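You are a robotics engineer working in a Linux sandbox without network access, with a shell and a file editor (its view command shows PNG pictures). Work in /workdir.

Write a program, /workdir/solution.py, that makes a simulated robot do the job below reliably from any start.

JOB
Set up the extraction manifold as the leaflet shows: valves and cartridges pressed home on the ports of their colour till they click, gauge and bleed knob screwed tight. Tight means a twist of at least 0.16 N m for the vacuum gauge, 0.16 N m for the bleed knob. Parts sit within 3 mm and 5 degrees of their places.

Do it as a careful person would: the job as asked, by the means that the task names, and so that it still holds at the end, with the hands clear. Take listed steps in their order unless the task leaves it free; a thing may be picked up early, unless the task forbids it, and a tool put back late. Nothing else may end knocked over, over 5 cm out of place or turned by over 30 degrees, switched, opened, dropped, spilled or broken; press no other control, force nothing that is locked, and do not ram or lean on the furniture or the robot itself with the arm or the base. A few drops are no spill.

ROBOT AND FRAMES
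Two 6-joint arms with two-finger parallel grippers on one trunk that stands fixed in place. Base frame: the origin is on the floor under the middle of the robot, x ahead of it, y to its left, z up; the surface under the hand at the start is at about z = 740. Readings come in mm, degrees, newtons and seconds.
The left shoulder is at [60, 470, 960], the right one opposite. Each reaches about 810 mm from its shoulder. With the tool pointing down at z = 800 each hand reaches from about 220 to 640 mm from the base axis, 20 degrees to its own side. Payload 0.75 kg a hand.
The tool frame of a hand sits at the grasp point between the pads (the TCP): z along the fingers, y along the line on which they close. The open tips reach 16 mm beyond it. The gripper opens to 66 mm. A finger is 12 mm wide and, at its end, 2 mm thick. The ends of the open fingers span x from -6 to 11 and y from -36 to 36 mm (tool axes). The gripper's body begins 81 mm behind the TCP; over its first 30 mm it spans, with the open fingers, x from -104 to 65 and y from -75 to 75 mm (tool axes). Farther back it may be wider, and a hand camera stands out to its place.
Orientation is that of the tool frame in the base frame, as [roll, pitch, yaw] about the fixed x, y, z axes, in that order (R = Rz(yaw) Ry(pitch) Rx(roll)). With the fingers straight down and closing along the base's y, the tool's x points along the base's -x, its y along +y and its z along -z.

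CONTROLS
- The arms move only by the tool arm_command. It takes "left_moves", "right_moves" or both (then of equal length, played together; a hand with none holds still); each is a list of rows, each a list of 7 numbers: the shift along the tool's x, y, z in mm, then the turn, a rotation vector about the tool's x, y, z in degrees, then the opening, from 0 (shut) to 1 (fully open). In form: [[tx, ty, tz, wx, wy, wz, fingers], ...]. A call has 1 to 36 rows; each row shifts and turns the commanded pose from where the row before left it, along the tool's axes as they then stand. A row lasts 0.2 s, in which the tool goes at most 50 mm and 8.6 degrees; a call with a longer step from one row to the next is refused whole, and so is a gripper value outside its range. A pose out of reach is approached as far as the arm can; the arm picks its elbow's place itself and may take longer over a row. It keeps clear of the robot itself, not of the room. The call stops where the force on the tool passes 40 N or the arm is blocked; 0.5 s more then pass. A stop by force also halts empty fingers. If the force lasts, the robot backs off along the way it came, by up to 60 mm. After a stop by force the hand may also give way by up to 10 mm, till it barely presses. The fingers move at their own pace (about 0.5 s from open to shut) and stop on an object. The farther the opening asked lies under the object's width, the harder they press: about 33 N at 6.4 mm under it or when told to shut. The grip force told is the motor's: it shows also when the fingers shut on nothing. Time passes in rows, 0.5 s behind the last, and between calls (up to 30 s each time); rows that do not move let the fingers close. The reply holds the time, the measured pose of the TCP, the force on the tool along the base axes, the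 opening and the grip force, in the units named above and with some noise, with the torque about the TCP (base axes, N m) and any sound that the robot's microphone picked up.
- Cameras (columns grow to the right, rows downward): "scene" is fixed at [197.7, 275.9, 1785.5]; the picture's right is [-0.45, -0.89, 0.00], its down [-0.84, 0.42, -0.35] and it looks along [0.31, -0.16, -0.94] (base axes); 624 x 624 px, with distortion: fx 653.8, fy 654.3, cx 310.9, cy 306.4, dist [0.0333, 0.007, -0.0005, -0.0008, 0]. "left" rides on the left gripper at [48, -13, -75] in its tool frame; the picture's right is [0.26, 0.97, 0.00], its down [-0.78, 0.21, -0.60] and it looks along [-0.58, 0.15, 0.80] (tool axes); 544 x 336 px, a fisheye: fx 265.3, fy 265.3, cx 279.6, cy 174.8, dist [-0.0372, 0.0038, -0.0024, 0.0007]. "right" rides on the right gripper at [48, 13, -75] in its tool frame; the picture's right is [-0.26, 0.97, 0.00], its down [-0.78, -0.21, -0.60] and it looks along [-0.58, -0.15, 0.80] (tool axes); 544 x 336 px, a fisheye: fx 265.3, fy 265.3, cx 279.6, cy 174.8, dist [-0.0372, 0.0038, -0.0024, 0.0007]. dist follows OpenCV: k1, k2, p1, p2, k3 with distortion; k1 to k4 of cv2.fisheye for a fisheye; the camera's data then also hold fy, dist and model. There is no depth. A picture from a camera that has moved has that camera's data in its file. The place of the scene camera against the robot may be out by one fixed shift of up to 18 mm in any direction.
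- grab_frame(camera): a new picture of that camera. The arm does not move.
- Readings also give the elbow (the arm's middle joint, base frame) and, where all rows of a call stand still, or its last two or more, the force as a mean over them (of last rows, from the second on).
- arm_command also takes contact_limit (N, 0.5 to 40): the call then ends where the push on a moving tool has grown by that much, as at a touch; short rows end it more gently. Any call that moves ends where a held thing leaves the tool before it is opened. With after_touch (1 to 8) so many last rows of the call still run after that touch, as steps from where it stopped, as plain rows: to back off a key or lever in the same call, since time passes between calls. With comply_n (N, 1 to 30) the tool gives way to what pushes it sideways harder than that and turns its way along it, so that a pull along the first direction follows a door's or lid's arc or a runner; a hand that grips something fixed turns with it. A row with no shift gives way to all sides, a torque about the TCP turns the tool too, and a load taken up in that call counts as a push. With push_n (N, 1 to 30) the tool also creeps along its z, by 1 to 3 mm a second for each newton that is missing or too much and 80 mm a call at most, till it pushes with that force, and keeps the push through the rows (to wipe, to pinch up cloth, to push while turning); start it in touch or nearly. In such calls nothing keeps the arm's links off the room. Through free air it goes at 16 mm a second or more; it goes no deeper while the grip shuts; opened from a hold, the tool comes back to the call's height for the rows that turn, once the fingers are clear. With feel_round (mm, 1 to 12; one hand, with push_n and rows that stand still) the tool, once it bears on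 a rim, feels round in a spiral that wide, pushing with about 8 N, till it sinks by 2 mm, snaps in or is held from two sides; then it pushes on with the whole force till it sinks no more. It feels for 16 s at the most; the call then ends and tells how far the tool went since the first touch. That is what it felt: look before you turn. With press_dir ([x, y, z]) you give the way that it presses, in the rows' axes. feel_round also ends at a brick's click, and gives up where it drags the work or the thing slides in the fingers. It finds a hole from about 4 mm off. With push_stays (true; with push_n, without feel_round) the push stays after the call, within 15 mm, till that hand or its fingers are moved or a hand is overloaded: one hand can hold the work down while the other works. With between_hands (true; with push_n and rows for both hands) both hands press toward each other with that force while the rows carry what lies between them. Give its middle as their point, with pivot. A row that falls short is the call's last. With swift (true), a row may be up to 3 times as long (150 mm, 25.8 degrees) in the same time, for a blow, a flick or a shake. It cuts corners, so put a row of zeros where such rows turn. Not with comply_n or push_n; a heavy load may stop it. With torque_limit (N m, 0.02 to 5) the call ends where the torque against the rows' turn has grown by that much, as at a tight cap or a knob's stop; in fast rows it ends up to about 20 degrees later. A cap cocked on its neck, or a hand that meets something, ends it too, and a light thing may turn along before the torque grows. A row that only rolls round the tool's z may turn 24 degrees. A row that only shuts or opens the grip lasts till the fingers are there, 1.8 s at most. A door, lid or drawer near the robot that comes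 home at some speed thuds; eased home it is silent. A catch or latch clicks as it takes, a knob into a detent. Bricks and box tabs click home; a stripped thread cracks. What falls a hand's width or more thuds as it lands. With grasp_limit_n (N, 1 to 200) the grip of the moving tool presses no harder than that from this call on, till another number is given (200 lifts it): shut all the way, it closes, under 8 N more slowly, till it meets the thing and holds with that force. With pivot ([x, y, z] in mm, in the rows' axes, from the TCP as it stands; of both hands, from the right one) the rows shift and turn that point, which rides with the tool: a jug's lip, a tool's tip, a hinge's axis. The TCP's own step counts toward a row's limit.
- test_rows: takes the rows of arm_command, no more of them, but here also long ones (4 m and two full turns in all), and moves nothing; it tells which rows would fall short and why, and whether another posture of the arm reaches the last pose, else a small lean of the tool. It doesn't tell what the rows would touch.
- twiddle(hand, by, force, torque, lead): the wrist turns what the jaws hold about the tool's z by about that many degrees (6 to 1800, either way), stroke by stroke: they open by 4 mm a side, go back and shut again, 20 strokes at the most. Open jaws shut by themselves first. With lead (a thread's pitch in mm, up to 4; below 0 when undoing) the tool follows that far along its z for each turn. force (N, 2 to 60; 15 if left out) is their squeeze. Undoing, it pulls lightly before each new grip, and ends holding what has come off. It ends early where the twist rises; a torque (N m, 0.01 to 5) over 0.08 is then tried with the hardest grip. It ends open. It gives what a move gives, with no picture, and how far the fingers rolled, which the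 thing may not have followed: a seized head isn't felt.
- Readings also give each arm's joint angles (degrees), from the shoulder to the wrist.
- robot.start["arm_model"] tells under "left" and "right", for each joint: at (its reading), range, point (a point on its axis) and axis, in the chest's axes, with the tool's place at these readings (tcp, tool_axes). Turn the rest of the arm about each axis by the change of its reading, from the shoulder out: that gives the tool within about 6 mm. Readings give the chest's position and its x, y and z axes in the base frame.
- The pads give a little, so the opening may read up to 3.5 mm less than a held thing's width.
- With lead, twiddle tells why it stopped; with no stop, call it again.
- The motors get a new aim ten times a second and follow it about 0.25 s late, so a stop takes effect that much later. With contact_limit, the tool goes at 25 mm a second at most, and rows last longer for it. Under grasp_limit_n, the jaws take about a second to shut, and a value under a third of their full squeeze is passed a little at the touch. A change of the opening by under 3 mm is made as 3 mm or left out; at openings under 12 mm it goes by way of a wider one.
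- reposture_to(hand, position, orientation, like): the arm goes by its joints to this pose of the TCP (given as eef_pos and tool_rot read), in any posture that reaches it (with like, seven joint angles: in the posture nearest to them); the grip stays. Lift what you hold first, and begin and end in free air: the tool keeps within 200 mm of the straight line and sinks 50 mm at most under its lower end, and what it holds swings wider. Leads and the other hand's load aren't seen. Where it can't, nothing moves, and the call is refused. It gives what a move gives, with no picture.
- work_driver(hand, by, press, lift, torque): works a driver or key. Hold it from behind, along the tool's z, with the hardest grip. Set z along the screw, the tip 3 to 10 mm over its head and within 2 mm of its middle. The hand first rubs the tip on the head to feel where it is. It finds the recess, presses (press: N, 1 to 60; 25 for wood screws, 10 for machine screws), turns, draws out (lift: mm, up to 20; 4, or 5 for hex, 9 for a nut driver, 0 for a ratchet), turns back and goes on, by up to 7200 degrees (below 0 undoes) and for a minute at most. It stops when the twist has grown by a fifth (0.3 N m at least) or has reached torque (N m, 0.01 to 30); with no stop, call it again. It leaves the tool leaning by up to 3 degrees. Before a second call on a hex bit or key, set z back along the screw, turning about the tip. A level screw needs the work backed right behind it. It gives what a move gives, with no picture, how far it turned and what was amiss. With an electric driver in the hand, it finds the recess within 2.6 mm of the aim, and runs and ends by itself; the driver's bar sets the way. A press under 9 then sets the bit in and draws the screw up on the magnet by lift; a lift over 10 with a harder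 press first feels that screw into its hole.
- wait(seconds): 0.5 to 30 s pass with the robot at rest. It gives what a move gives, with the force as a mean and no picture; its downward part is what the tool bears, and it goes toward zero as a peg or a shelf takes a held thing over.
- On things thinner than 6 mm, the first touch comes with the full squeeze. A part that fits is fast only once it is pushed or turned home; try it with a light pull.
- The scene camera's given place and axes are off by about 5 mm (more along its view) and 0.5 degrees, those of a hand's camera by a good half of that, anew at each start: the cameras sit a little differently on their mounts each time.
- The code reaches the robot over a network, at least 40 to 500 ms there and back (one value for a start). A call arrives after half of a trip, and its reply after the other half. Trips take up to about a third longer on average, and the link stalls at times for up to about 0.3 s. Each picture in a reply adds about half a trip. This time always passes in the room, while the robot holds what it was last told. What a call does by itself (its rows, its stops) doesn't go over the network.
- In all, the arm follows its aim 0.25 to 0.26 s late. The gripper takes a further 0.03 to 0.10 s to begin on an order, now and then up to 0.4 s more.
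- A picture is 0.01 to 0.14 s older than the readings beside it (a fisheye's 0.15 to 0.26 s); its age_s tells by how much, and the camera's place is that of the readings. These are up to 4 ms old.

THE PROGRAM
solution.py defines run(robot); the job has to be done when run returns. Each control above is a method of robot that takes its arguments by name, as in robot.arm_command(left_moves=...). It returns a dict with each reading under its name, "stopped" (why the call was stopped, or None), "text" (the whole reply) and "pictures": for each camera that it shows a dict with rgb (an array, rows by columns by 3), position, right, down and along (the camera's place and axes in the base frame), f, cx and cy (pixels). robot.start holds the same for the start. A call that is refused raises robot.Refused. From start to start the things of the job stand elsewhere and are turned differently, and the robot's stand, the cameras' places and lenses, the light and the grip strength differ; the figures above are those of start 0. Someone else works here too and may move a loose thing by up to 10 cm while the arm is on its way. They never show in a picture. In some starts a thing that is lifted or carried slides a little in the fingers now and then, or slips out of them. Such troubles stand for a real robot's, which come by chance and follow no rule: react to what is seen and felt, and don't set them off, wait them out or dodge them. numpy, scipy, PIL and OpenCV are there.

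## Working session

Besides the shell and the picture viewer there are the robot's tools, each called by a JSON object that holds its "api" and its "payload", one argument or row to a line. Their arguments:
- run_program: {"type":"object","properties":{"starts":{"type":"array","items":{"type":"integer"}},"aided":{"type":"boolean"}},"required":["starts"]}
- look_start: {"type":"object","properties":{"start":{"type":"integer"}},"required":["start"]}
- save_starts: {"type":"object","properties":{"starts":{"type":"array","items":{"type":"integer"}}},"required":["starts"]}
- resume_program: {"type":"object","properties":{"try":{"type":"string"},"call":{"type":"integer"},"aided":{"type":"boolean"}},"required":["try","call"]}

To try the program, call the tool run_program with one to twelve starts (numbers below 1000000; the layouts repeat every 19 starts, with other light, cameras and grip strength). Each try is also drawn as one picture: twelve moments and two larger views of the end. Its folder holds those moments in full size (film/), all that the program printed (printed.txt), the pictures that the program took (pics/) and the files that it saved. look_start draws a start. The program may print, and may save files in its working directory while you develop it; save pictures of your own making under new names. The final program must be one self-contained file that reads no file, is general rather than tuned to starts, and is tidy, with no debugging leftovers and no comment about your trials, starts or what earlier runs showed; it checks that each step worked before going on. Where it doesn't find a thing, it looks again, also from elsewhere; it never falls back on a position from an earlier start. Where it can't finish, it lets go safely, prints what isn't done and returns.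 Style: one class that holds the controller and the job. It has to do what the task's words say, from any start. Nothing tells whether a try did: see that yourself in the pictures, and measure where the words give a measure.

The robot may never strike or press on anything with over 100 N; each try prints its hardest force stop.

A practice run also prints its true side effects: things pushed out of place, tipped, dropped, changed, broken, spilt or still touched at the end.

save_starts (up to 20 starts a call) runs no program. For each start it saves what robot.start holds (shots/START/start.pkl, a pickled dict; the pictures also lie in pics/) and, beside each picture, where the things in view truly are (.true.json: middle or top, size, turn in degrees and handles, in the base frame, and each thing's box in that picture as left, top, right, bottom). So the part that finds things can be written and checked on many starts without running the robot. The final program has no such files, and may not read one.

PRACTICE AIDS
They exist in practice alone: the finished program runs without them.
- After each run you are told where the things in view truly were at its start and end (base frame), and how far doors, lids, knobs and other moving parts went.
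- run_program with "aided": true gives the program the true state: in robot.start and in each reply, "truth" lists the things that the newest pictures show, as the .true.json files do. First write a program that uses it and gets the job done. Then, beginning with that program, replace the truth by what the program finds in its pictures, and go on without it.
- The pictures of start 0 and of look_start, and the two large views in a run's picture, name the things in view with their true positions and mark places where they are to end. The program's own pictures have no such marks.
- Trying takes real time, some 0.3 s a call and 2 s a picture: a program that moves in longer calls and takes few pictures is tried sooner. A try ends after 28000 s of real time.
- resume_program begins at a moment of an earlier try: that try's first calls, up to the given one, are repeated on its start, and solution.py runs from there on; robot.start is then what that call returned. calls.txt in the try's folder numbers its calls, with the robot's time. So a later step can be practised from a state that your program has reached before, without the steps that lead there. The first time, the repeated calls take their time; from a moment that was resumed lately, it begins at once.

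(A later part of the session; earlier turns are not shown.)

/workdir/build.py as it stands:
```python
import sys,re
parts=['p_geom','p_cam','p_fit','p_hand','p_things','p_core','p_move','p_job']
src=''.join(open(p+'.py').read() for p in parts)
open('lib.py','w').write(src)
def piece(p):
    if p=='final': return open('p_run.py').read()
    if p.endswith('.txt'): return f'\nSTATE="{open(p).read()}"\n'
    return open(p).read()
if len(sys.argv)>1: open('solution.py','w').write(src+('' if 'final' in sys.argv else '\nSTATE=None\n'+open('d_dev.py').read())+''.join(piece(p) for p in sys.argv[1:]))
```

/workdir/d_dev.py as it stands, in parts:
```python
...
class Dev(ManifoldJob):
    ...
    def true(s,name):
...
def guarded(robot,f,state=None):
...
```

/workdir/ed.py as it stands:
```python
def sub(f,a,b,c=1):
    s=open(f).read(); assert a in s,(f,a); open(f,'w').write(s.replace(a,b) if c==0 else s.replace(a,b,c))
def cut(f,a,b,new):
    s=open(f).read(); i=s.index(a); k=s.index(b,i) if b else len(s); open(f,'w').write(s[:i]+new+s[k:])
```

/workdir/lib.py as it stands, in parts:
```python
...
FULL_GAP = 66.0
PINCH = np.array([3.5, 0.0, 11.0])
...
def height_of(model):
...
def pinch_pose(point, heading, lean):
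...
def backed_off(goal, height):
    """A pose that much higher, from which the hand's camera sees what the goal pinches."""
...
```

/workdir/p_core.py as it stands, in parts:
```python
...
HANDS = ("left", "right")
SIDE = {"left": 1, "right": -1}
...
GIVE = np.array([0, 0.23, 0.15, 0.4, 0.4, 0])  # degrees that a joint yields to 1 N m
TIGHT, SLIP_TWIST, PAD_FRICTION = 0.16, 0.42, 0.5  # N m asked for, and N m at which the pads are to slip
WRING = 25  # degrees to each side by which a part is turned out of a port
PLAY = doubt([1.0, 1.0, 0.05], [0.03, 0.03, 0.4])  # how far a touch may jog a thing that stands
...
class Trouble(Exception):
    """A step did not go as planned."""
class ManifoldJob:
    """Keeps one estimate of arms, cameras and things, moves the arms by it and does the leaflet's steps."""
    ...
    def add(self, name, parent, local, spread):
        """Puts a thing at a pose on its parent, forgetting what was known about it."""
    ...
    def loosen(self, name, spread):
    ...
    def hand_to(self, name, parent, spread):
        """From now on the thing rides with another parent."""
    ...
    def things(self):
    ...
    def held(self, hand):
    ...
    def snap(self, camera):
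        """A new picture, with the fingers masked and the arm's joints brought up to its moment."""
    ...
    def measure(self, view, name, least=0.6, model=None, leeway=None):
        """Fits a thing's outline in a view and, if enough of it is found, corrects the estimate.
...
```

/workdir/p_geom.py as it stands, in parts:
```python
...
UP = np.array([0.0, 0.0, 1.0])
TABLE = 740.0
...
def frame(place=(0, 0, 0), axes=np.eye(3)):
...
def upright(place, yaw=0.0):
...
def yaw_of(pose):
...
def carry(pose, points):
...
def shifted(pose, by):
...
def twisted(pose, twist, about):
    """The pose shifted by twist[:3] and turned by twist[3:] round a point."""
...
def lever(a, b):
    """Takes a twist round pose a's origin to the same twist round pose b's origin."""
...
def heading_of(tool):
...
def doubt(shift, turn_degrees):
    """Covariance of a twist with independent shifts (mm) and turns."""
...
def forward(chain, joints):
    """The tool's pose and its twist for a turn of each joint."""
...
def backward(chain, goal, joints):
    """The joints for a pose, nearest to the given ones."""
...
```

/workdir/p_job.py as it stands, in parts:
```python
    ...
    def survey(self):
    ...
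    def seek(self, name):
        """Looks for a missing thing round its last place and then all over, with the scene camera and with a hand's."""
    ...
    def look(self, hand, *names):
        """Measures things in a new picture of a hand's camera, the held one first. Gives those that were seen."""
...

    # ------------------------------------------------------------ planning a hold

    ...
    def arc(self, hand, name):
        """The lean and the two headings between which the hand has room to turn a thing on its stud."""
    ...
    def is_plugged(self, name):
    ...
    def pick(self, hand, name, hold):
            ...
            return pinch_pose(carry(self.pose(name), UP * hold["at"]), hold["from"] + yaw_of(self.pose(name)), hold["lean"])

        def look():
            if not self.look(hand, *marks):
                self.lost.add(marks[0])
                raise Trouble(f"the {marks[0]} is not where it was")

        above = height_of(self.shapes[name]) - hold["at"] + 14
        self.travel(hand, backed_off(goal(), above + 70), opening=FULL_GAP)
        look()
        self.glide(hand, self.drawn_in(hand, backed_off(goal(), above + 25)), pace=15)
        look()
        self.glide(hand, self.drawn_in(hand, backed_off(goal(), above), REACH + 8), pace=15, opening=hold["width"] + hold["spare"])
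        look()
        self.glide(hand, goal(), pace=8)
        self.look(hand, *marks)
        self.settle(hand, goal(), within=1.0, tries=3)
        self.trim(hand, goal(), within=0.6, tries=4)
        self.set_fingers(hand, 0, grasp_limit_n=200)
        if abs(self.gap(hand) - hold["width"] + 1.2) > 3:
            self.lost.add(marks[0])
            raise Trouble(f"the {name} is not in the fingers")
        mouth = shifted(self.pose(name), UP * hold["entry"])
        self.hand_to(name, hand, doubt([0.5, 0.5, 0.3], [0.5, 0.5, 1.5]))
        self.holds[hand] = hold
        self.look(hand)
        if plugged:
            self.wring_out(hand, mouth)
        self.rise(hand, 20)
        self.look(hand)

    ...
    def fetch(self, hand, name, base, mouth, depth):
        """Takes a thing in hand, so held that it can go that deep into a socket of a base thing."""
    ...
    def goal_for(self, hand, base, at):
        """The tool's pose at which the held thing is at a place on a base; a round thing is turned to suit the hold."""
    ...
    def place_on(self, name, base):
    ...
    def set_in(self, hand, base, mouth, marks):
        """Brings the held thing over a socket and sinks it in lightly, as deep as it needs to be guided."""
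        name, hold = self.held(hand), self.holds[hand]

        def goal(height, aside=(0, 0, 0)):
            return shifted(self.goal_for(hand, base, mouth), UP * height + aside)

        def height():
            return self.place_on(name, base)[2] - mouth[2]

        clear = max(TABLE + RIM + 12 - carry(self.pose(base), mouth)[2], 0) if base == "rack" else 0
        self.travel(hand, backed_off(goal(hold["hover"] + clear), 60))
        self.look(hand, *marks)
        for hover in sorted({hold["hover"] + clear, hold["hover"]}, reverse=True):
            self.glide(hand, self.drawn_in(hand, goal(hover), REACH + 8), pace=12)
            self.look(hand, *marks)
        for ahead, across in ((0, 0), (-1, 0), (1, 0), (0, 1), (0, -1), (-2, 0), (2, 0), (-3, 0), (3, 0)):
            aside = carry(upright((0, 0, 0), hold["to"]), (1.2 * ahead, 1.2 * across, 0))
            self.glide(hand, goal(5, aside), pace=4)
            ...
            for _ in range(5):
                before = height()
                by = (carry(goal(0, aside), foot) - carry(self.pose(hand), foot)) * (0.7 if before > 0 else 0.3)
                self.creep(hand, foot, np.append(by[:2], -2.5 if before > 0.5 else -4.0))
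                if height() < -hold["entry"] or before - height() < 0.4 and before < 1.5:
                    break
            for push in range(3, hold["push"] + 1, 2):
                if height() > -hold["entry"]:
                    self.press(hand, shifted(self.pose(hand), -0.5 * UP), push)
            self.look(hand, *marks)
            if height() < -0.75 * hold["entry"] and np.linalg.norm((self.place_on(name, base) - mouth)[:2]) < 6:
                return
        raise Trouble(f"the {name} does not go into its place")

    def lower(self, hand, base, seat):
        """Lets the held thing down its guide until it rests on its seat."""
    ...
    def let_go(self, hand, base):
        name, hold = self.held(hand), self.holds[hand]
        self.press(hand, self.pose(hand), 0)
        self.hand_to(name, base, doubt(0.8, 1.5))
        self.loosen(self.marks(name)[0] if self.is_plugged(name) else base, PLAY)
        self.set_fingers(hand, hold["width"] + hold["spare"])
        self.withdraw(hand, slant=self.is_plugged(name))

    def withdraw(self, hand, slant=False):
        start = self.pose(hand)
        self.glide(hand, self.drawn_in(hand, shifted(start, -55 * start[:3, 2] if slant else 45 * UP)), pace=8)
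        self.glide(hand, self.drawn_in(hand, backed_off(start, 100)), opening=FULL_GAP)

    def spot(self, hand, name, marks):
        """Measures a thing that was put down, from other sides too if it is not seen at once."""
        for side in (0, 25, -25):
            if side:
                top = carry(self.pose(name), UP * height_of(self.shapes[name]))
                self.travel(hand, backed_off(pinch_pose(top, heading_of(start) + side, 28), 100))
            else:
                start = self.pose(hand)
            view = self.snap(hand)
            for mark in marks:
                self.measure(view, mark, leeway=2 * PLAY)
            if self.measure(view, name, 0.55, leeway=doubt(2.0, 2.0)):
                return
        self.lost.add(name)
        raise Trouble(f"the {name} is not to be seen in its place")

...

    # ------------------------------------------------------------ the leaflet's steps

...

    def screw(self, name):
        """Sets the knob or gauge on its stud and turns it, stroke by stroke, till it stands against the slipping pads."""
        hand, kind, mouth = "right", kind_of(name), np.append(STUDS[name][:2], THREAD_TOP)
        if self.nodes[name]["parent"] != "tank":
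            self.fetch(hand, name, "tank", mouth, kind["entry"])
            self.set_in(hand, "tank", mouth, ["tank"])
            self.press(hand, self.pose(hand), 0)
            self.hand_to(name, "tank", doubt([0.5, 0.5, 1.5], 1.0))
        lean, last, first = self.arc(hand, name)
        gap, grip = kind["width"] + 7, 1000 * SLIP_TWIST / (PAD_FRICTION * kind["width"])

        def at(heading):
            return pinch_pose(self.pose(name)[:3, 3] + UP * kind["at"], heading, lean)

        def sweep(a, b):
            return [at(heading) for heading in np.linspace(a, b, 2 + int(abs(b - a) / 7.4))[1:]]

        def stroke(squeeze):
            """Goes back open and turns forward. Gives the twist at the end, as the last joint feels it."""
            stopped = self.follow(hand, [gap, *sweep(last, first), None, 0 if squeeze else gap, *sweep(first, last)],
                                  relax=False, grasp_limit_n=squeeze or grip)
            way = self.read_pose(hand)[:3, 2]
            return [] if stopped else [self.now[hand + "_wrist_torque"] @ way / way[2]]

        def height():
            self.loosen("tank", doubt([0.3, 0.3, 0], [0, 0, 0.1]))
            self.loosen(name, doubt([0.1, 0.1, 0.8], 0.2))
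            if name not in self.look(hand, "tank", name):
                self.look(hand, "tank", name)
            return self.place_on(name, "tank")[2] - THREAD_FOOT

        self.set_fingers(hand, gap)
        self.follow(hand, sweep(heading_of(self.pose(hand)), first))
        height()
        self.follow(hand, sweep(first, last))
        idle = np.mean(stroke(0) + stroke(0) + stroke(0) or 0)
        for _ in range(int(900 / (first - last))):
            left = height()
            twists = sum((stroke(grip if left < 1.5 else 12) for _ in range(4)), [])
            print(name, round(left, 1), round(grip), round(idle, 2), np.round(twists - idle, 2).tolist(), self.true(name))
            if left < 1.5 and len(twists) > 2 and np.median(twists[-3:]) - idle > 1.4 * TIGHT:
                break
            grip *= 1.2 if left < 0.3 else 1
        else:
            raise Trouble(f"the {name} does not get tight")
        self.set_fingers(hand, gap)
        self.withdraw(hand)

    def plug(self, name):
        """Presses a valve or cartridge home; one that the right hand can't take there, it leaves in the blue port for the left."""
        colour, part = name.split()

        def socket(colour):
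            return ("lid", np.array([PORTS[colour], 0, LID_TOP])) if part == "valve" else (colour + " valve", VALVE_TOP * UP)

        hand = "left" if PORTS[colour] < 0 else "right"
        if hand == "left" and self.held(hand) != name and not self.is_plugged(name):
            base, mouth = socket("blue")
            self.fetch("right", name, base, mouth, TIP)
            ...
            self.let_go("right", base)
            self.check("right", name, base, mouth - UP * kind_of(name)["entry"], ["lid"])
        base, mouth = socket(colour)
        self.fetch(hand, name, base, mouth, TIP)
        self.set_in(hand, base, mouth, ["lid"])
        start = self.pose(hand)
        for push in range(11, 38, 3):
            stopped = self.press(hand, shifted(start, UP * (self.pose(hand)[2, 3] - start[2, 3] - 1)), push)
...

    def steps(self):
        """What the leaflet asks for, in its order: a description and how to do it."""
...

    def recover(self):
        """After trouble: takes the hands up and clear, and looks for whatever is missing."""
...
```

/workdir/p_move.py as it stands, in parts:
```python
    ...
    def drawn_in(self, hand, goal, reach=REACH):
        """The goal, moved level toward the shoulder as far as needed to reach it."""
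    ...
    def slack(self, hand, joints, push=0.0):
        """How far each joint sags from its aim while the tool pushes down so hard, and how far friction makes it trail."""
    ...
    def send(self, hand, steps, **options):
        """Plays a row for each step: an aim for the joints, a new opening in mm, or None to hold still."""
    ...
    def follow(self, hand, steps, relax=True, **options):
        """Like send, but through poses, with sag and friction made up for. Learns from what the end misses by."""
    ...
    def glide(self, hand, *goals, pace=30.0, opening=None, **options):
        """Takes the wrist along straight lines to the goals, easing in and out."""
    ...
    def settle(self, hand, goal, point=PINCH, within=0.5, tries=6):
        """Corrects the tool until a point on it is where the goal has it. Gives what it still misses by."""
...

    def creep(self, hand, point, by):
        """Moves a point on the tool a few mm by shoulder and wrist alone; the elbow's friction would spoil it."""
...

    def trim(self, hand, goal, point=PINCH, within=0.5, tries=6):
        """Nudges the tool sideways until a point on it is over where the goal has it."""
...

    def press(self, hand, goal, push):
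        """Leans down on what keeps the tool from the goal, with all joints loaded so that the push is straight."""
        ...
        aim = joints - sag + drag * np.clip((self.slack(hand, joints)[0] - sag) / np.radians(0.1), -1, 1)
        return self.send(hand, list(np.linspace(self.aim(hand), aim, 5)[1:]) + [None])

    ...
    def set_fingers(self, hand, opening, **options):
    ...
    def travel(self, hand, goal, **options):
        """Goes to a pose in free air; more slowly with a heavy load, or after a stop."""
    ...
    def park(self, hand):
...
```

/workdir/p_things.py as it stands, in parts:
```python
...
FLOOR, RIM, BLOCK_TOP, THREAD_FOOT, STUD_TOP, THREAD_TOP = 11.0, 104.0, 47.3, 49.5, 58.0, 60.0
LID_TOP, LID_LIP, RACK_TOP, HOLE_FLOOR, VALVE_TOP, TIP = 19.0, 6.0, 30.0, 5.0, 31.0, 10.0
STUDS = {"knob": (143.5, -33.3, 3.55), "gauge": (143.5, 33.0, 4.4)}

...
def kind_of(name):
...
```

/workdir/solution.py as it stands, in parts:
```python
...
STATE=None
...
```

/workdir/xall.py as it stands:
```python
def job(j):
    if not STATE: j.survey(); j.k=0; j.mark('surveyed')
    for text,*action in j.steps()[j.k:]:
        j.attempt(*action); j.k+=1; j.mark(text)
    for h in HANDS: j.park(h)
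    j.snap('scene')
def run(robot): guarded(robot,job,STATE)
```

```bash
cd /workdir && python3 - <<'E'
from ed import *
# ---- moves
cut('p_move.py','    def creep(self','    def trim(self','''    def swung(self, hand, aim, point, by):
        """The aim with a point on the tool swung sideways round the wrist, whose joints have little friction."""
        chain = self.arms[hand]["chain"]
        pose = forward(chain, aim)[0]
        wrist = carry(pose, chain["wrist"])
        out = carry(pose, point) - wrist
        swing = np.cross(out, by - UP * (by @ out) / out[2]) / (out @ out)
        return backward(chain, twisted(pose, np.r_[0, 0, 0, swing], wrist), aim)

    def creep(self, hand, point, by):
        """Moves a point on the tool a few mm by shoulder and wrist alone; the elbow's friction would spoil it."""
        arm, aim = self.arms[hand], self.aim(hand)
        if by[2]:
            pose, rates = forward(arm["chain"], arm["joints"])
            way = (lever(pose, pose @ frame(point)) @ rates)[:3, 1]
            sag, drag = self.slack(hand, arm["joints"])
            aim[1] = arm["joints"][1] + by[2] / way[2] - sag[1] + drag[1] * np.sign(by[2] / way[2])
            by = by - way * by[2] / way[2]
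        aim = self.swung(hand, aim, point, by)
        roll = np.radians([0, 0, 0, 0, 0, 2])  # small steps are only followed while some joint is on the move
        return self.send(hand, [aim + roll, aim - roll, aim])

''')
sub('p_move.py','def press(self, hand, goal, push):','def press(self, hand, goal, push, aside=np.zeros(3)):')
sub('p_move.py','list(np.linspace(self.aim(hand), aim, 5)[1:]) + [None])','[*np.linspace(self.aim(hand), self.swung(hand, aim, PINCH, aside), 5)[1:], None])')
# ---- pick
sub('p_job.py','''        self.settle(hand, goal(), within=1.0, tries=3)
''','''        if np.linalg.norm(self.settle(hand, goal(), within=1.0, tries=3)) > 7:
            self.barred.setdefault(name, []).append(heading_of(goal()))
            raise Trouble(f"the hand does not get to the {name}")
''')
sub('p_job.py','''        self.hand_to(name, hand, doubt([0.5, 0.5, 0.3], [0.5, 0.5, 1.5]))
        self.holds[hand] = hold
''','''        self.holds[hand] = {**hold, "home": (self.nodes[name]["parent"], self.nodes[name]["local"], marks)}
        self.hand_to(name, hand, doubt([0.5, 0.5, 0.3], [0.5, 0.5, 1.5]))
''')
sub('p_job.py','''        def look():
            if not self.look(hand, *marks):
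                self.lost.add(marks[0])
                raise Trouble(f"the {marks[0]} is not where it was")

''','')
sub('p_job.py','        look()\n','        self.expect(hand, *marks)\n',0)
sub('p_job.py','''    # ------------------------------------------------------------ planning a hold''','''    def expect(self, hand, *names):
        """Looks, and objects unless one of the things is where it should be."""
        if not set(names) & set(self.look(hand, *names)):
            self.lost.add(names[0])
            raise Trouble(f"the {names[0]} is not where it was")

    # ------------------------------------------------------------ planning a hold''')
sub('p_job.py','''opening=FULL_GAP)
            self.look(hand, "tank")
''','''opening=FULL_GAP)
            (self.expect if rise else self.look)(hand, "tank")
''')
sub('p_job.py','''                    self.press(hand, shifted(self.pose(hand), -0.5 * UP), push)''','''                    self.press(hand, self.goal_for(hand, base, self.place_on(name, base) - 0.5 * UP), push)''')
sub('p_job.py','''if base == "rack" else 0''','''if "rack" in marks else 0''')
sub('p_job.py','''        self.loosen(self.marks(name)[0] if self.is_plugged(name) else base, PLAY)
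''','''        self.loosen("lid" if self.is_plugged(name) else base or name, PLAY)
''')
cut('p_job.py','    def spot(self','    # ------------------------------------------------------------ the leaflet','''    def put_back(self, hand):
        """Returns the held thing to where it was taken from."""
        hold = self.holds[hand]
        base, local, marks = hold["home"]
        self.add("home", base, upright(local[:3, 3], yaw_of(local)), doubt(0.1, 0.1))
        hold["to"] = hold["from"] + yaw_of(self.pose("home"))
        if base:
            self.set_in(hand, "home", UP * GUIDES.get(base, TIP), [mark for mark in marks if mark != self.held(hand)])
        else:
            self.travel(hand, backed_off(self.goal_for(hand, "home", (0, 0, 0)), 70))
        self.lower(hand, "home", np.zeros(3))
        self.let_go(hand, base)

    def spot(self, hand, name, marks):
        """Measures a thing that was put down, from other sides too if it is not seen at once."""
        heading = heading_of(self.pose(hand))
        for side in (0, 25, -25):
            if side:
                top = carry(self.pose(name), UP * height_of(self.shapes[name]))
                self.travel(hand, backed_off(pinch_pose(top, heading + side, 28), 100))
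            view = self.snap(hand)
            for mark in marks:
                self.measure(view, mark, leeway=2 * PLAY)
            if self.measure(view, name, 0.55, leeway=doubt(2.0, 2.0)):
                return True
        return False

    def check(self, hand, name, base, seat, marks):
        """Objects unless a thing that was let go over its seat is seen to stand upright on it."""
        local = self.nodes[name]["local"]
        if abs(local[2, 3] - seat[2]) < 5:
            self.add(name, base, upright(seat, 180 * np.rint(yaw_of(local) / 180)), doubt([1.2, 1.2, 0.3], [0.5, 0.5, 0.8]))
        if not self.spot(hand, name, marks):
            self.unsure.append(f"the {name} could not be seen in its place")
        local = self.nodes[name]["local"]
        miss = local[:3, 3] - seat
        if np.linalg.norm(miss[:2]) > 5 or miss[2] > 3 or np.linalg.norm(local[:2, 2]) > np.radians(6):
            raise Trouble(f"the {name} does not sit right")

''')
sub('p_things.py','STUDS = {','GUIDES = {"stand": 11.7, "tray": 8.6, "rack": 23.5}  # how deep their holes are\nSTUDS = {')
cut('p_job.py','    def screw(self','    def plug(self','''    def screw(self, name):
        """Sets the knob or gauge on its stud and turns it, stroke by stroke, till it stands against the slipping pads."""
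        hand, kind, mouth = "right", kind_of(name), np.append(STUDS[name][:2], THREAD_TOP)
        if self.nodes[name]["parent"] != "tank":
            self.fetch(hand, name, "tank", mouth, kind["entry"])
            self.set_in(hand, "tank", mouth, ["tank"])
            self.press(hand, self.pose(hand), 0)
            self.hand_to(name, "tank", doubt([0.5, 0.5, 1.5], 1.0))
        lean, last, first = self.arc(hand, name)
        gap = kind["width"] + 7

        def at(heading):
            return pinch_pose(self.pose(name)[:3, 3] + UP * kind["at"], heading, lean)

        def sweep(a, b):
            return [at(heading) for heading in np.linspace(a, b, 2 + int(abs(b - a) / 7.4))[1:]]

        def stroke(squeeze, span):
            """Goes back open and turns forward. Gives the twist that the arm feels at the end."""
            back = sweep(heading_of(self.pose(hand)), last + span)
            stopped = self.follow(hand, [gap, *back, None, 0, *sweep(last + span, last)], relax=False, grasp_limit_n=squeeze)
            return [] if stopped else [self.now[hand + "_wrist_torque"][2]]

        def height():
            self.loosen("tank", doubt([0.4, 0.4, 0], [0, 0, 0.25]))
            self.loosen(name, doubt([0.1, 0.1, 0.8], 0.2))
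            if name not in self.look(hand, "tank", name):
                self.look(hand, "tank", name)
            return self.place_on(name, "tank")[2] - THREAD_FOOT

        self.set_fingers(hand, gap)
        if np.linalg.norm(carry(self.pose(hand), PINCH) - carry(at(first), PINCH)) > 20:
            self.travel(hand, backed_off(at(first), 70))
            self.expect(hand, "tank")
        self.follow(hand, sweep(heading_of(self.pose(hand)), first))
        left, running = height(), []
        for _ in range(int(950 / (first - last))):
            before = left
            running += sum((stroke(12, first - last) for _ in range(4)), [])
            left = height()
            print(name, round(left, 1), np.round(running[-4:], 2).tolist(), self.true(name))
            if before < 1.2:
                break
        if left > 2.5:
            raise Trouble(f"the {name} does not run down its thread")
        twists = []
        for count in range(1, 25):
            twists += stroke(kind_of(name)["squeeze"], min(first - last, 40))
            if len(twists) > 2 and np.median(twists[-3:]) - np.median(running[:10]) > 1.25 * TIGHT:
                break
            if count % 4 == 0:
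                height()
        else:
            self.unsure.append(f"the {name} could not be felt to be tight")
        print(name, "firm", np.round(twists - np.median(running[:10]), 2).tolist(), self.true(name))
        self.set_fingers(hand, gap)
        self.loosen("tank", PLAY)
        self.withdraw(hand)
        self.look(hand, "tank")

''')
sub('p_job.py','kind_of(name)["squeeze"]','SQUEEZE[name]')
sub('p_core.py','TIGHT, SLIP_TWIST, PAD_FRICTION = 0.16, 0.42, 0.5  # N m asked for, and N m at which the pads are to slip','TIGHT = 0.16  # N m\nSQUEEZE = {"knob": 200, "gauge": 25}  # grips at which the pads slip at about twice that twist')
cut('p_job.py','        start = self.pose(hand)\n        for push in range(11','    def steps(self','''        for _ in range(2):
            foot, aside = self.place_on(name, base), np.zeros(3)
            for push in range(11, 38, 3):
                if self.clicks > clicks:
                    break
                goal = self.goal_for(hand, base, (*foot[:2], self.place_on(name, base)[2] - 1))
                self.press(hand, goal, push, aside)
                aside = (aside + 0.6 * (carry(goal, PINCH) - carry(self.pose(hand), PINCH)) * [1, 1, 0]).clip(-2, 2)
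                print("push", push, self.now[hand + "_contact_force"], self.place_on(name, base) - mouth, aside)
            if self.clicks > clicks:
                self.let_go(hand, base)
                self.add(name, base, frame(mouth - TIP * UP), doubt(0.2, 0.3))
                return
            self.press(hand, self.pose(hand), 0)
            self.look(hand, "lid")
            self.glide(hand, self.goal_for(hand, base, (*mouth[:2], self.place_on(name, base)[2] + 2)), pace=4)
        self.let_go(hand, base)
        self.spot(hand, name, ["lid"])
        raise Trouble(f"the {name} did not click")

''')
sub('p_job.py','''        self.fetch(hand, name, base, mouth, TIP)
        self.set_in(hand, base, mouth, ["lid"])
''','''        self.fetch(hand, name, base, mouth, TIP)
        clicks = self.clicks
        self.set_in(hand, base, mouth, ["lid"])
''')
sub('p_job.py','''self.check("right", name, base, mouth - UP * kind_of(name)["entry"], ["lid"])''','''self.check("right", name, base, mouth - UP * TIP, ["lid"])''')
cut('p_job.py','    def recover(self',None,'''    def clear(self, hand):
        """Takes a hand up from whatever it is at."""
        if self.pose(hand)[2, 3] < TABLE + 240:
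            if not self.held(hand):
                self.set_fingers(hand, min(self.gap(hand) + 8, FULL_GAP))
            self.glide(hand, self.drawn_in(hand, shifted(self.pose(hand), 60 * UP)), pace=8)

    def recover(self, afresh):
        """After trouble: takes the hands clear, looks for what is missing, and for a fresh start puts back what they hold."""
        for hand in HANDS:
            self.clear(hand)
        for name in sorted(self.lost):
            self.seek(name)
            self.lost.remove(name)
        for hand in HANDS:
            if afresh and self.held(hand):
                self.put_back(hand)

    def attempt(self, action, *arguments):
        """Does a step, with several tries. Tells whether it worked."""
        for count in range(TRIES):
            try:
                if count:
                    self.recover(afresh=count % 2 == 0)
                action(*arguments)
                return True
            except (Trouble, self.robot.Refused) as trouble:
                print(f"Trouble: {trouble}.")
        return False

    def leave(self):
        """Puts back what is still held and takes the hands away."""
        self.lost.clear()
        for hand in HANDS:
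            self.clear(hand)
            if self.held(hand):
                self.attempt(lambda: self.held(hand) and self.put_back(hand))
            self.park(hand)

    def work(self):
        steps = [("finding the parts", self.survey), *self.steps()]
        while steps and self.attempt(*steps[0][1:]):
            print(f"Done: {steps.pop(0)[0]}.")
        self.attempt(self.leave)
        for remark in self.unsure:
            print(f"Not confirmed: {remark}.")
        print("Not done: " + "; ".join(step[0] for step in steps) + "." if steps else "The manifold is set up.")
''')
sub('p_core.py','WRING = 25','TRIES = 5\nWRING = 25')
open('p_run.py','w').write('''

def run(robot):
    ManifoldJob(robot).work()
''')
open('xall.py','w').write('''def job(j):
    if not STATE: j.survey(); j.k=0; j.mark('surveyed')
    for text,*action in j.steps()[j.k:globals().get('LAST',99)]:
        if not j.attempt(*action): print('Trouble: GAVE UP'); break
        j.k+=1; j.mark(text)
    j.leave(); print('UNSURE',j.unsure)
    j.snap('scene')
def run(robot): guarded(robot,job,STATE)
''')
E
grep -n "heard" runs/035_start*/printed.txt | sed 's/.*\[.heard/heard/' | sort | uniq -c; python3 pr.py 035_start7 495 765 "cartridge: |valve: " | grep -v true | head -20; python3 t50.py 035_start7 690 712 cartridge right | tail -5;  python3 t50.py 035_start7 712 724 cartridge left | tail -3; python3 t50.py 035_start7 755 759 cartridge left
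```

```text
     38 heard: snap']
[531] right red valve: ok 0.66/49/s5 0.86/64/s2 [-1.3 0 -2.] [1.3 -1.3 0]
[536] left red valve: ok 0.89/66/s1 0.91/67/s1 [1.2 1.2 -1.8] [0.2 0 0.]
[538] left red valve: ok 0.87/65/s1 0.87/65/s0 [0 0.2 -0.2] [0.4 0.3 -0.1]
[540] left red valve: ok 0.81/61/s0 0.84/63/s0 [-0.1 0.1 -0.1] [0.3 0.3 -0.1]
[542] left red valve: ok 0.76/51/s0 0.73/49/s0 [0. 0 0.] [0 -0.2 0.1]
[712] right yellow cartridge: ok 0.84/84/s0 0.82/82/s0 [-0.1 0.2 -0.1] [-0.2 -0.3 0]
[717] left yellow cartridge: ok 0.81/83/s1 0.88/90/s0 [-0.1 -0.3 0.7] [0.3 -0.3 0.]
[719] left yellow cartridge: ok 0.87/87/s0 0.87/87/s0 [0.1 -0.2 -0.1] [-0.1 0.1 0]
[721] left yellow cartridge: ok 0.94/94/s0 [0 -0.4 -0.1] [-0.1 0.1 0]
[723] left yellow cartridge: ok 0.90/54/s0 [-0.1 0 0.2] [0 0 0]
706 [534.0, -5.0, 913.0] 875.0 tilt 1 pinch [537.2  -7.3 902.5] rot [-179.8, 38.0, -135.9] F [5.2, 4.8, 11.4] 14.9 
708 [534.0, -5.0, 913.0] 875.0 tilt 1 pinch [536.9  -7.6 902.5] rot [-179.7, 37.9, -135.9] F [3.3, 3.5, -0.3] 14.9 
709 [534.0, -5.0, 913.0] 875.0 tilt 1 pinch [537.5  -7.  903.1] rot [-179.7, 38.1, -135.9] F [5.1, 4.7, 1.5] 31.9 
710 [534.0, -5.0, 913.0] 875.0 tilt 1 pinch [512.4 -32.8 944. ] rot [-179.5, 38.0, -135.9] F [3.3, 1.8, -1.6] 31.9 
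711 [534.0, -5.0, 913.0] 875.0 tilt 1 pinch [ 497.7  -44.2 1001.7] rot [-179.6, 38.1, -135.6] F [0.8, 0.7, -1.0] 65.9 
720 [534.0, -5.0, 913.0] 875.0 tilt 1 pinch [518.4  13.6 965.9] rot [-175.7, 43.7, 139.4] F [-0.6, 0.3, -0.6] 32.1 
722 [534.0, -5.0, 913.0] 875.0 tilt 1 pinch [535.   -3.2 905.9] rot [-176.1, 43.7, 139.0] F [2.7, -1.8, 0.3] 32.1 
724 [534.0, -5.0, 913.0] 875.0 tilt 1 pinch [535.4  -2.8 905.9] rot [-176.1, 43.7, 139.3] F [0.5, 0.2, -0.1] 32.1 
755 [534.0, 104.0, 911.0] 873.0 tilt 2 pinch [537.3 108.4 901.8] rot [-179.3, 43.7, 162.3] F [1.4, -2.8, 21.3] 14.9 
756 [534.0, 104.0, 910.0] 872.0 tilt 2 pinch [537.2 108.4 901.3] rot [-179.3, 43.6, 162.4] F [-1.6, 0.4, 20.7] 14.9 
757 [533.0, 104.0, 907.0] 869.0 tilt 2 pinch [536.6 108.8 897.9] rot [-179.3, 43.3, 162.6] F [2.6, -3.3, 24.4] 14.9 SNAP
758 [533.0, 104.0, 907.0] 869.0 tilt 2 pinch [536.8 108.6 898.5] rot [-179.5, 43.5, 162.7] F [-0.6, 1.9, -1.6] 14.9 
759 [533.0, 103.0, 907.0] 869.0 tilt 2 pinch [536.3 107.6 898.5] rot [-179.2, 43.5, 162.7] F [1.6, -2.2, -0.2] 31.9 
```

```bash
cd /workdir && python3 - <<'E'
from ed import *
sub('p_job.py','''self.check("right", name, base, mouth - UP * TIP, ["lid"])''','''self.spot("right", name, ["lid"])''')
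sub('p_job.py','''        if np.linalg.norm(carry(self.pose(hand), PINCH) - carry(at(first), PINCH)) > 20:
            self.travel(hand, backed_off(at(first), 70))
            self.expect(hand, "tank")
''','''        if np.linalg.norm(carry(self.pose(hand), PINCH) - carry(at(last), PINCH)) > 30:
            self.travel(hand, backed_off(at(last), 70))
            self.expect(hand, "tank")
            self.glide(hand, at(last), pace=8)
''')
cut('p_job.py','    def put_back(self','    def spot(self','''    def put_back(self, hand):
        """Returns the held thing to where it was taken from; if that fails, the next call finds it a bare spot."""
        name, hold = self.held(hand), self.holds[hand]
        base, local, marks = hold["home"]
        self.add("home", base, upright(local[:3, 3], yaw_of(local)), doubt(0.1, 0.1))
        hold["to"] = hold["from"] + yaw_of(self.pose("home"))
        if base:
            bare = max(([x, SIDE[hand] * y, TABLE] for x in (380, 450) for y in range(100, 500, 50)),
                       key=lambda spot: min(np.linalg.norm(self.pose(other)[:3, 3] - spot) for other in self.things()))
            hold["home"] = None, upright(bare, yaw_of(self.pose("home"))), []
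            self.set_in(hand, "home", UP * GUIDES.get(base, TIP), [mark for mark in marks if mark != name])
        else:
            self.travel(hand, backed_off(self.goal_for(hand, "home", (0, 0, 0)), 70))
        self.lower(hand, "home", np.zeros(3))
        self.let_go(hand, base)

''')
sub('p_job.py','''            if self.held(hand):
                self.attempt(lambda: self.held(hand) and self.put_back(hand))
''','''            if self.held(hand):
                self.put_back(hand)
''')
open('x19.py','w').write('''def job(j):
    j.survey()
    S=j.steps()
    for text,*action in S[5:8]+S[8:10]:
        if not j.attempt(*action): print('Trouble: GAVE UP'); break
        j.mark(text)
    j.leave(); print('UNSURE',j.unsure)
def run(robot): guarded(robot,job,STATE)
''')
E
python3 build.py x19.py && python3 -c "import solution"
```

```text
(no output)
```

{"api": "run_program", "payload": {
  "starts": [6,11,12,8],
  "aided": true
}}

```text
start 6: the program ran to its end; ended at 955 s after 368 calls; force stops 0; side effects: none; picture: runs/037_start6/film.png
truly, at the start (base frame, mm): vial rack middle [453.0, 358.0, 781.0], turned -55.0 degrees; amber vial middle [592.0, 389.0, 782.0], turned -89.0 degrees; amber vial middle [592.0, 343.0, 782.0], turned -89.0 degrees; amber vial middle [593.0, 297.0, 782.0], turned -89.0 degrees; amber vial middle [593.0, 251.0, 782.0], turned -89.0 degrees; manifold lid middle [706.0, 375.0, 760.0], turned -102.0 degrees; flow valve middle [499.0, -269.0, 764.0], turned -94.0 degrees; flow valve middle [507.0, -178.0, 764.0], turned -94.0 degrees; flow valve middle [496.0, -315.0, 764.0], turned -94.0 degrees; flow valve middle [503.0, -223.0, 764.0], turned -94.0 degrees; extraction cartridge middle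 [553.0, -227.0, 786.0], turned -94.0 degrees; extraction cartridge middle [546.0, -319.0, 786.0], turned -94.0 degrees; extraction cartridge middle [557.0, -181.0, 786.0], turned -94.0 degrees; extraction cartridge middle [549.0, -273.0, 786.0], turned -94.0 degrees; vacuum gauge middle [629.0, -179.0, 757.0], turned -66.0 degrees; bleed knob middle [642.0, -269.0, 750.0], turned -66.0 degrees
truly, at the end (base frame, mm): vial rack middle [453.0, 358.0, 781.0], turned -55.0 degrees; amber vial middle [592.0, 389.0, 782.0], turned -89.0 degrees; amber vial middle [592.0, 343.0, 782.0], turned -89.0 degrees; amber vial middle [593.0, 297.0, 782.0], turned -89.0 degrees; amber vial middle [593.0, 251.0, 782.0], turned -89.0 degrees; manifold lid middle [534.0, 70.0, 858.0], turned -90.0 degrees; flow valve middle [533.0, 145.0, 863.0], turned -15.0 degrees; flow valve middle [534.0, 105.0, 863.0], turned -84.0 degrees; flow valve middle [495.0, -317.0, 764.0], turned -94.0 degrees; flow valve middle [502.0, -225.0, 764.0], turned -94.0 degrees; extraction cartridge middle [551.0, -229.0, 786.0], turned -96.0 degrees; extraction cartridge middle [544.0, -320.0, 786.0], turned -94.0 degrees; extraction cartridge middle [555.0, -183.0, 786.0], turned -94.0 degrees; extraction cartridge middle [548.0, -274.0, 786.0], turned -94.0 degrees; vacuum gauge middle [568.0, -75.0, 807.0], turned -106.0 degrees; bleed knob middle [502.0, -75.0, 800.0], turned -56.0 degrees

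start 11: the program ran to its end; ended at 588 s after 190 calls; force stops 0; side effects: none; picture: runs/037_start11/film.png
truly, at the start (base frame, mm): vial rack middle [367.0, 318.0, 781.0], turned -61.0 degrees; amber vial middle [599.0, 404.0, 782.0], turned -125.0 degrees; amber vial middle [573.0, 367.0, 782.0], turned -125.0 degrees; amber vial middle [546.0, 329.0, 782.0], turned -125.0 degrees; amber vial middle [520.0, 291.0, 782.0], turned -125.0 degrees; manifold lid middle [765.0, 328.0, 760.0], turned -91.0 degrees; flow valve middle [476.0, -311.0, 765.0], turned -87.0 degrees; flow valve middle [471.0, -219.0, 764.0], turned -87.0 degrees; flow valve middle [478.0, -357.0, 765.0], turned -87.0 degrees; flow valve middle [473.0, -265.0, 764.0], turned -87.0 degrees; extraction cartridge middle [523.0, -262.0, 786.0], turned -87.0 degrees; extraction cartridge middle [528.0, -354.0, 787.0], turned -87.0 degrees; extraction cartridge middle [521.0, -216.0, 786.0], turned -87.0 degrees; extraction cartridge middle [526.0, -308.0, 787.0], turned -87.0 degrees; vacuum gauge middle [631.0, -67.0, 757.0], turned -84.0 degrees; bleed knob middle [676.0, -256.0, 750.0], turned -124.0 degrees
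truly, at the end (base frame, mm): vial rack middle [367.0, 318.0, 781.0], turned -61.0 degrees; amber vial middle [599.0, 404.0, 782.0], turned -125.0 degrees; amber vial middle [573.0, 367.0, 782.0], turned -125.0 degrees; amber vial middle [546.0, 329.0, 782.0], turned -125.0 degrees; amber vial middle [520.0, 291.0, 782.0], turned -125.0 degrees; manifold lid middle [765.0, 328.0, 760.0], turned -91.0 degrees; flow valve middle [476.0, -311.0, 765.0], turned -87.0 degrees; flow valve middle [471.0, -219.0, 764.0], turned -87.0 degrees; flow valve middle [478.0, -357.0, 765.0], turned -87.0 degrees; flow valve middle [473.0, -265.0, 764.0], turned -87.0 degrees; extraction cartridge middle [523.0, -262.0, 786.0], turned -87.0 degrees; extraction cartridge middle [528.0, -354.0, 787.0], turned -87.0 degrees; extraction cartridge middle [521.0, -216.0, 786.0], turned -87.0 degrees; extraction cartridge middle [526.0, -308.0, 787.0], turned -87.0 degrees; vacuum gauge middle [620.0, -154.0, 758.0], turned -75.0 degrees; bleed knob middle [503.0, -75.0, 800.0], turned -158.0 degrees

start 12: the program ran to its end; ended at 956 s after 379 calls; force stops 0; side effects: none; picture: runs/037_start12/film.png
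truly, at the start (base frame, mm): vial rack middle [391.0, 277.0, 781.0], turned -92.0 degrees; amber vial middle [502.0, 415.0, 782.0], turned -80.0 degrees; amber vial middle [510.0, 370.0, 782.0], turned -80.0 degrees; amber vial middle [518.0, 324.0, 782.0], turned -80.0 degrees; amber vial middle [527.0, 279.0, 782.0], turned -80.0 degrees; manifold lid middle [704.0, 368.0, 760.0], turned -79.0 degrees; flow valve middle [360.0, -230.0, 764.0], turned -93.0 degrees; flow valve middle [365.0, -138.0, 764.0], turned -93.0 degrees; flow valve middle [357.0, -276.0, 764.0], turned -93.0 degrees; flow valve middle [362.0, -184.0, 764.0], turned -93.0 degrees; extraction cartridge middle [412.0, -186.0, 786.0], turned -93.0 degrees; extraction cartridge middle [407.0, -278.0, 786.0], turned -93.0 degrees; extraction cartridge middle [415.0, -141.0, 786.0], turned -93.0 degrees; extraction cartridge middle [409.0, -232.0, 786.0], turned -93.0 degrees; vacuum gauge middle [584.0, -165.0, 757.0], turned -100.0 degrees; bleed knob middle [685.0, -216.0, 750.0], turned -121.0 degrees
truly, at the end (base frame, mm): vial rack middle [391.0, 277.0, 781.0], turned -92.0 degrees; amber vial middle [502.0, 415.0, 782.0], turned -80.0 degrees; amber vial middle [510.0, 370.0, 782.0], turned -80.0 degrees; amber vial middle [518.0, 324.0, 782.0], turned -80.0 degrees; amber vial middle [527.0, 279.0, 782.0], turned -80.0 degrees; manifold lid middle [536.0, 70.0, 858.0], turned -88.0 degrees; flow valve middle [534.0, 146.0, 863.0], turned -69.0 degrees; flow valve middle [535.0, 105.0, 863.0], turned -70.0 degrees; flow valve middle [357.0, -277.0, 764.0], turned -93.0 degrees; flow valve middle [361.0, -186.0, 764.0], turned -93.0 degrees; extraction cartridge middle [411.0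, -188.0, 786.0], turned -93.0 degrees; extraction cartridge middle [407.0, -280.0, 786.0], turned -93.0 degrees; extraction cartridge middle [413.0, -142.0, 786.0], turned -93.0 degrees; extraction cartridge middle [409.0, -234.0, 786.0], turned -93.0 degrees; vacuum gauge middle [573.0, -74.0, 807.0], turned -95.0 degrees; bleed knob middle [507.0, -76.0, 800.0], turned -84.0 degrees

start 8: the program ran to its end; ended at 2037 s after 389 calls; force stops 0; side effects: sp bleed on the floor; picture: runs/037_start8/film.png
truly, at the start (base frame, mm): vial rack middle [491.0, 376.0, 781.0], turned -76.0 degrees; amber vial middle [605.0, 411.0, 782.0], turned -94.0 degrees; amber vial middle [602.0, 365.0, 782.0], turned -94.0 degrees; amber vial middle [599.0, 319.0, 782.0], turned -94.0 degrees; amber vial middle [596.0, 273.0, 782.0], turned -94.0 degrees; manifold lid middle [755.0, 334.0, 760.0], turned -94.0 degrees; flow valve middle [441.0, -300.0, 765.0], turned -66.0 degrees; flow valve middle [403.0, -217.0, 764.0], turned -66.0 degrees; flow valve middle [460.0, -342.0, 765.0], turned -66.0 degrees; flow valve middle [422.0, -259.0, 764.0], turned -66.0 degrees; extraction cartridge middle [467.0, -238.0, 786.0], turned -66.0 degrees; extraction cartridge middle [505.0, -322.0, 787.0], turned -66.0 degrees; extraction cartridge middle [448.0, -196.0, 786.0], turned -66.0 degrees; extraction cartridge middle [486.0, -280.0, 786.0], turned -66.0 degrees; vacuum gauge middle [598.0, -237.0, 757.0], turned -98.0 degrees; bleed knob middle [582.0, -331.0, 750.0], turned -69.0 degrees
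truly, at the end (base frame, mm): vial rack middle [491.0, 376.0, 781.0], turned -76.0 degrees; amber vial middle [605.0, 411.0, 782.0], turned -94.0 degrees; amber vial middle [602.0, 365.0, 782.0], turned -94.0 degrees; amber vial middle [599.0, 319.0, 782.0], turned -94.0 degrees; amber vial middle [596.0, 273.0, 782.0], turned -94.0 degrees; manifold lid middle [755.0, 334.0, 760.0], turned -94.0 degrees; flow valve middle [441.0, -300.0, 765.0], turned -66.0 degrees; flow valve middle [403.0, -217.0, 764.0], turned -66.0 degrees; flow valve middle [460.0, -342.0, 765.0], turned -66.0 degrees; flow valve middle [422.0, -259.0, 764.0], turned -66.0 degrees; extraction cartridge middle [467.0, -238.0, 786.0], turned -66.0 degrees; extraction cartridge middle [505.0, -322.0, 787.0], turned -66.0 degrees; extraction cartridge middle [448.0, -196.0, 786.0], turned -66.0 degrees; extraction cartridge middle [486.0, -280.0, 786.0], turned -66.0 degrees; vacuum gauge middle [598.0, -237.0, 757.0], turned -98.0 degrees; wiper motor middle [515.0, -585.0, 792.0], turned -90.0 degrees
```

```bash
cd /workdir && wc -l p_*.py && python3 sm.py 037 | head -100
```

```text
   84 p_cam.py
  228 p_core.py
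  223 p_fit.py
  145 p_geom.py
   87 p_hand.py
  479 p_job.py
  201 p_move.py
    4 p_run.py
  116 p_things.py
 1567 total
037_start6 marks 90 160 202 282 366 368
037_start8 marks 389
     50:None ['heard: thud, thud']
     109:Trouble: the knob does not run down its thread.
     119:stopped in row 11 (right hand): the held thing left the tool; the commanded pose is now th
     178:Trouble: the knob does not run down its thread.
     247:Trouble: the knob does not run down its thread.
     316:Trouble: the knob does not run down its thread.
     385:Trouble: the knob does not run down its thread.
     385:Trouble: GAVE UP
037_start11 marks 93 190
     103:Trouble: the gauge is not where it was.
     117:Trouble: the gauge is not where it was.
     140:Trouble: the gauge is not where it was.
     163:Trouble: the gauge is not where it was.
     186:Trouble: the gauge is not where it was.
     186:Trouble: GAVE UP
037_start12 marks 93 165 208 291 377 379
```

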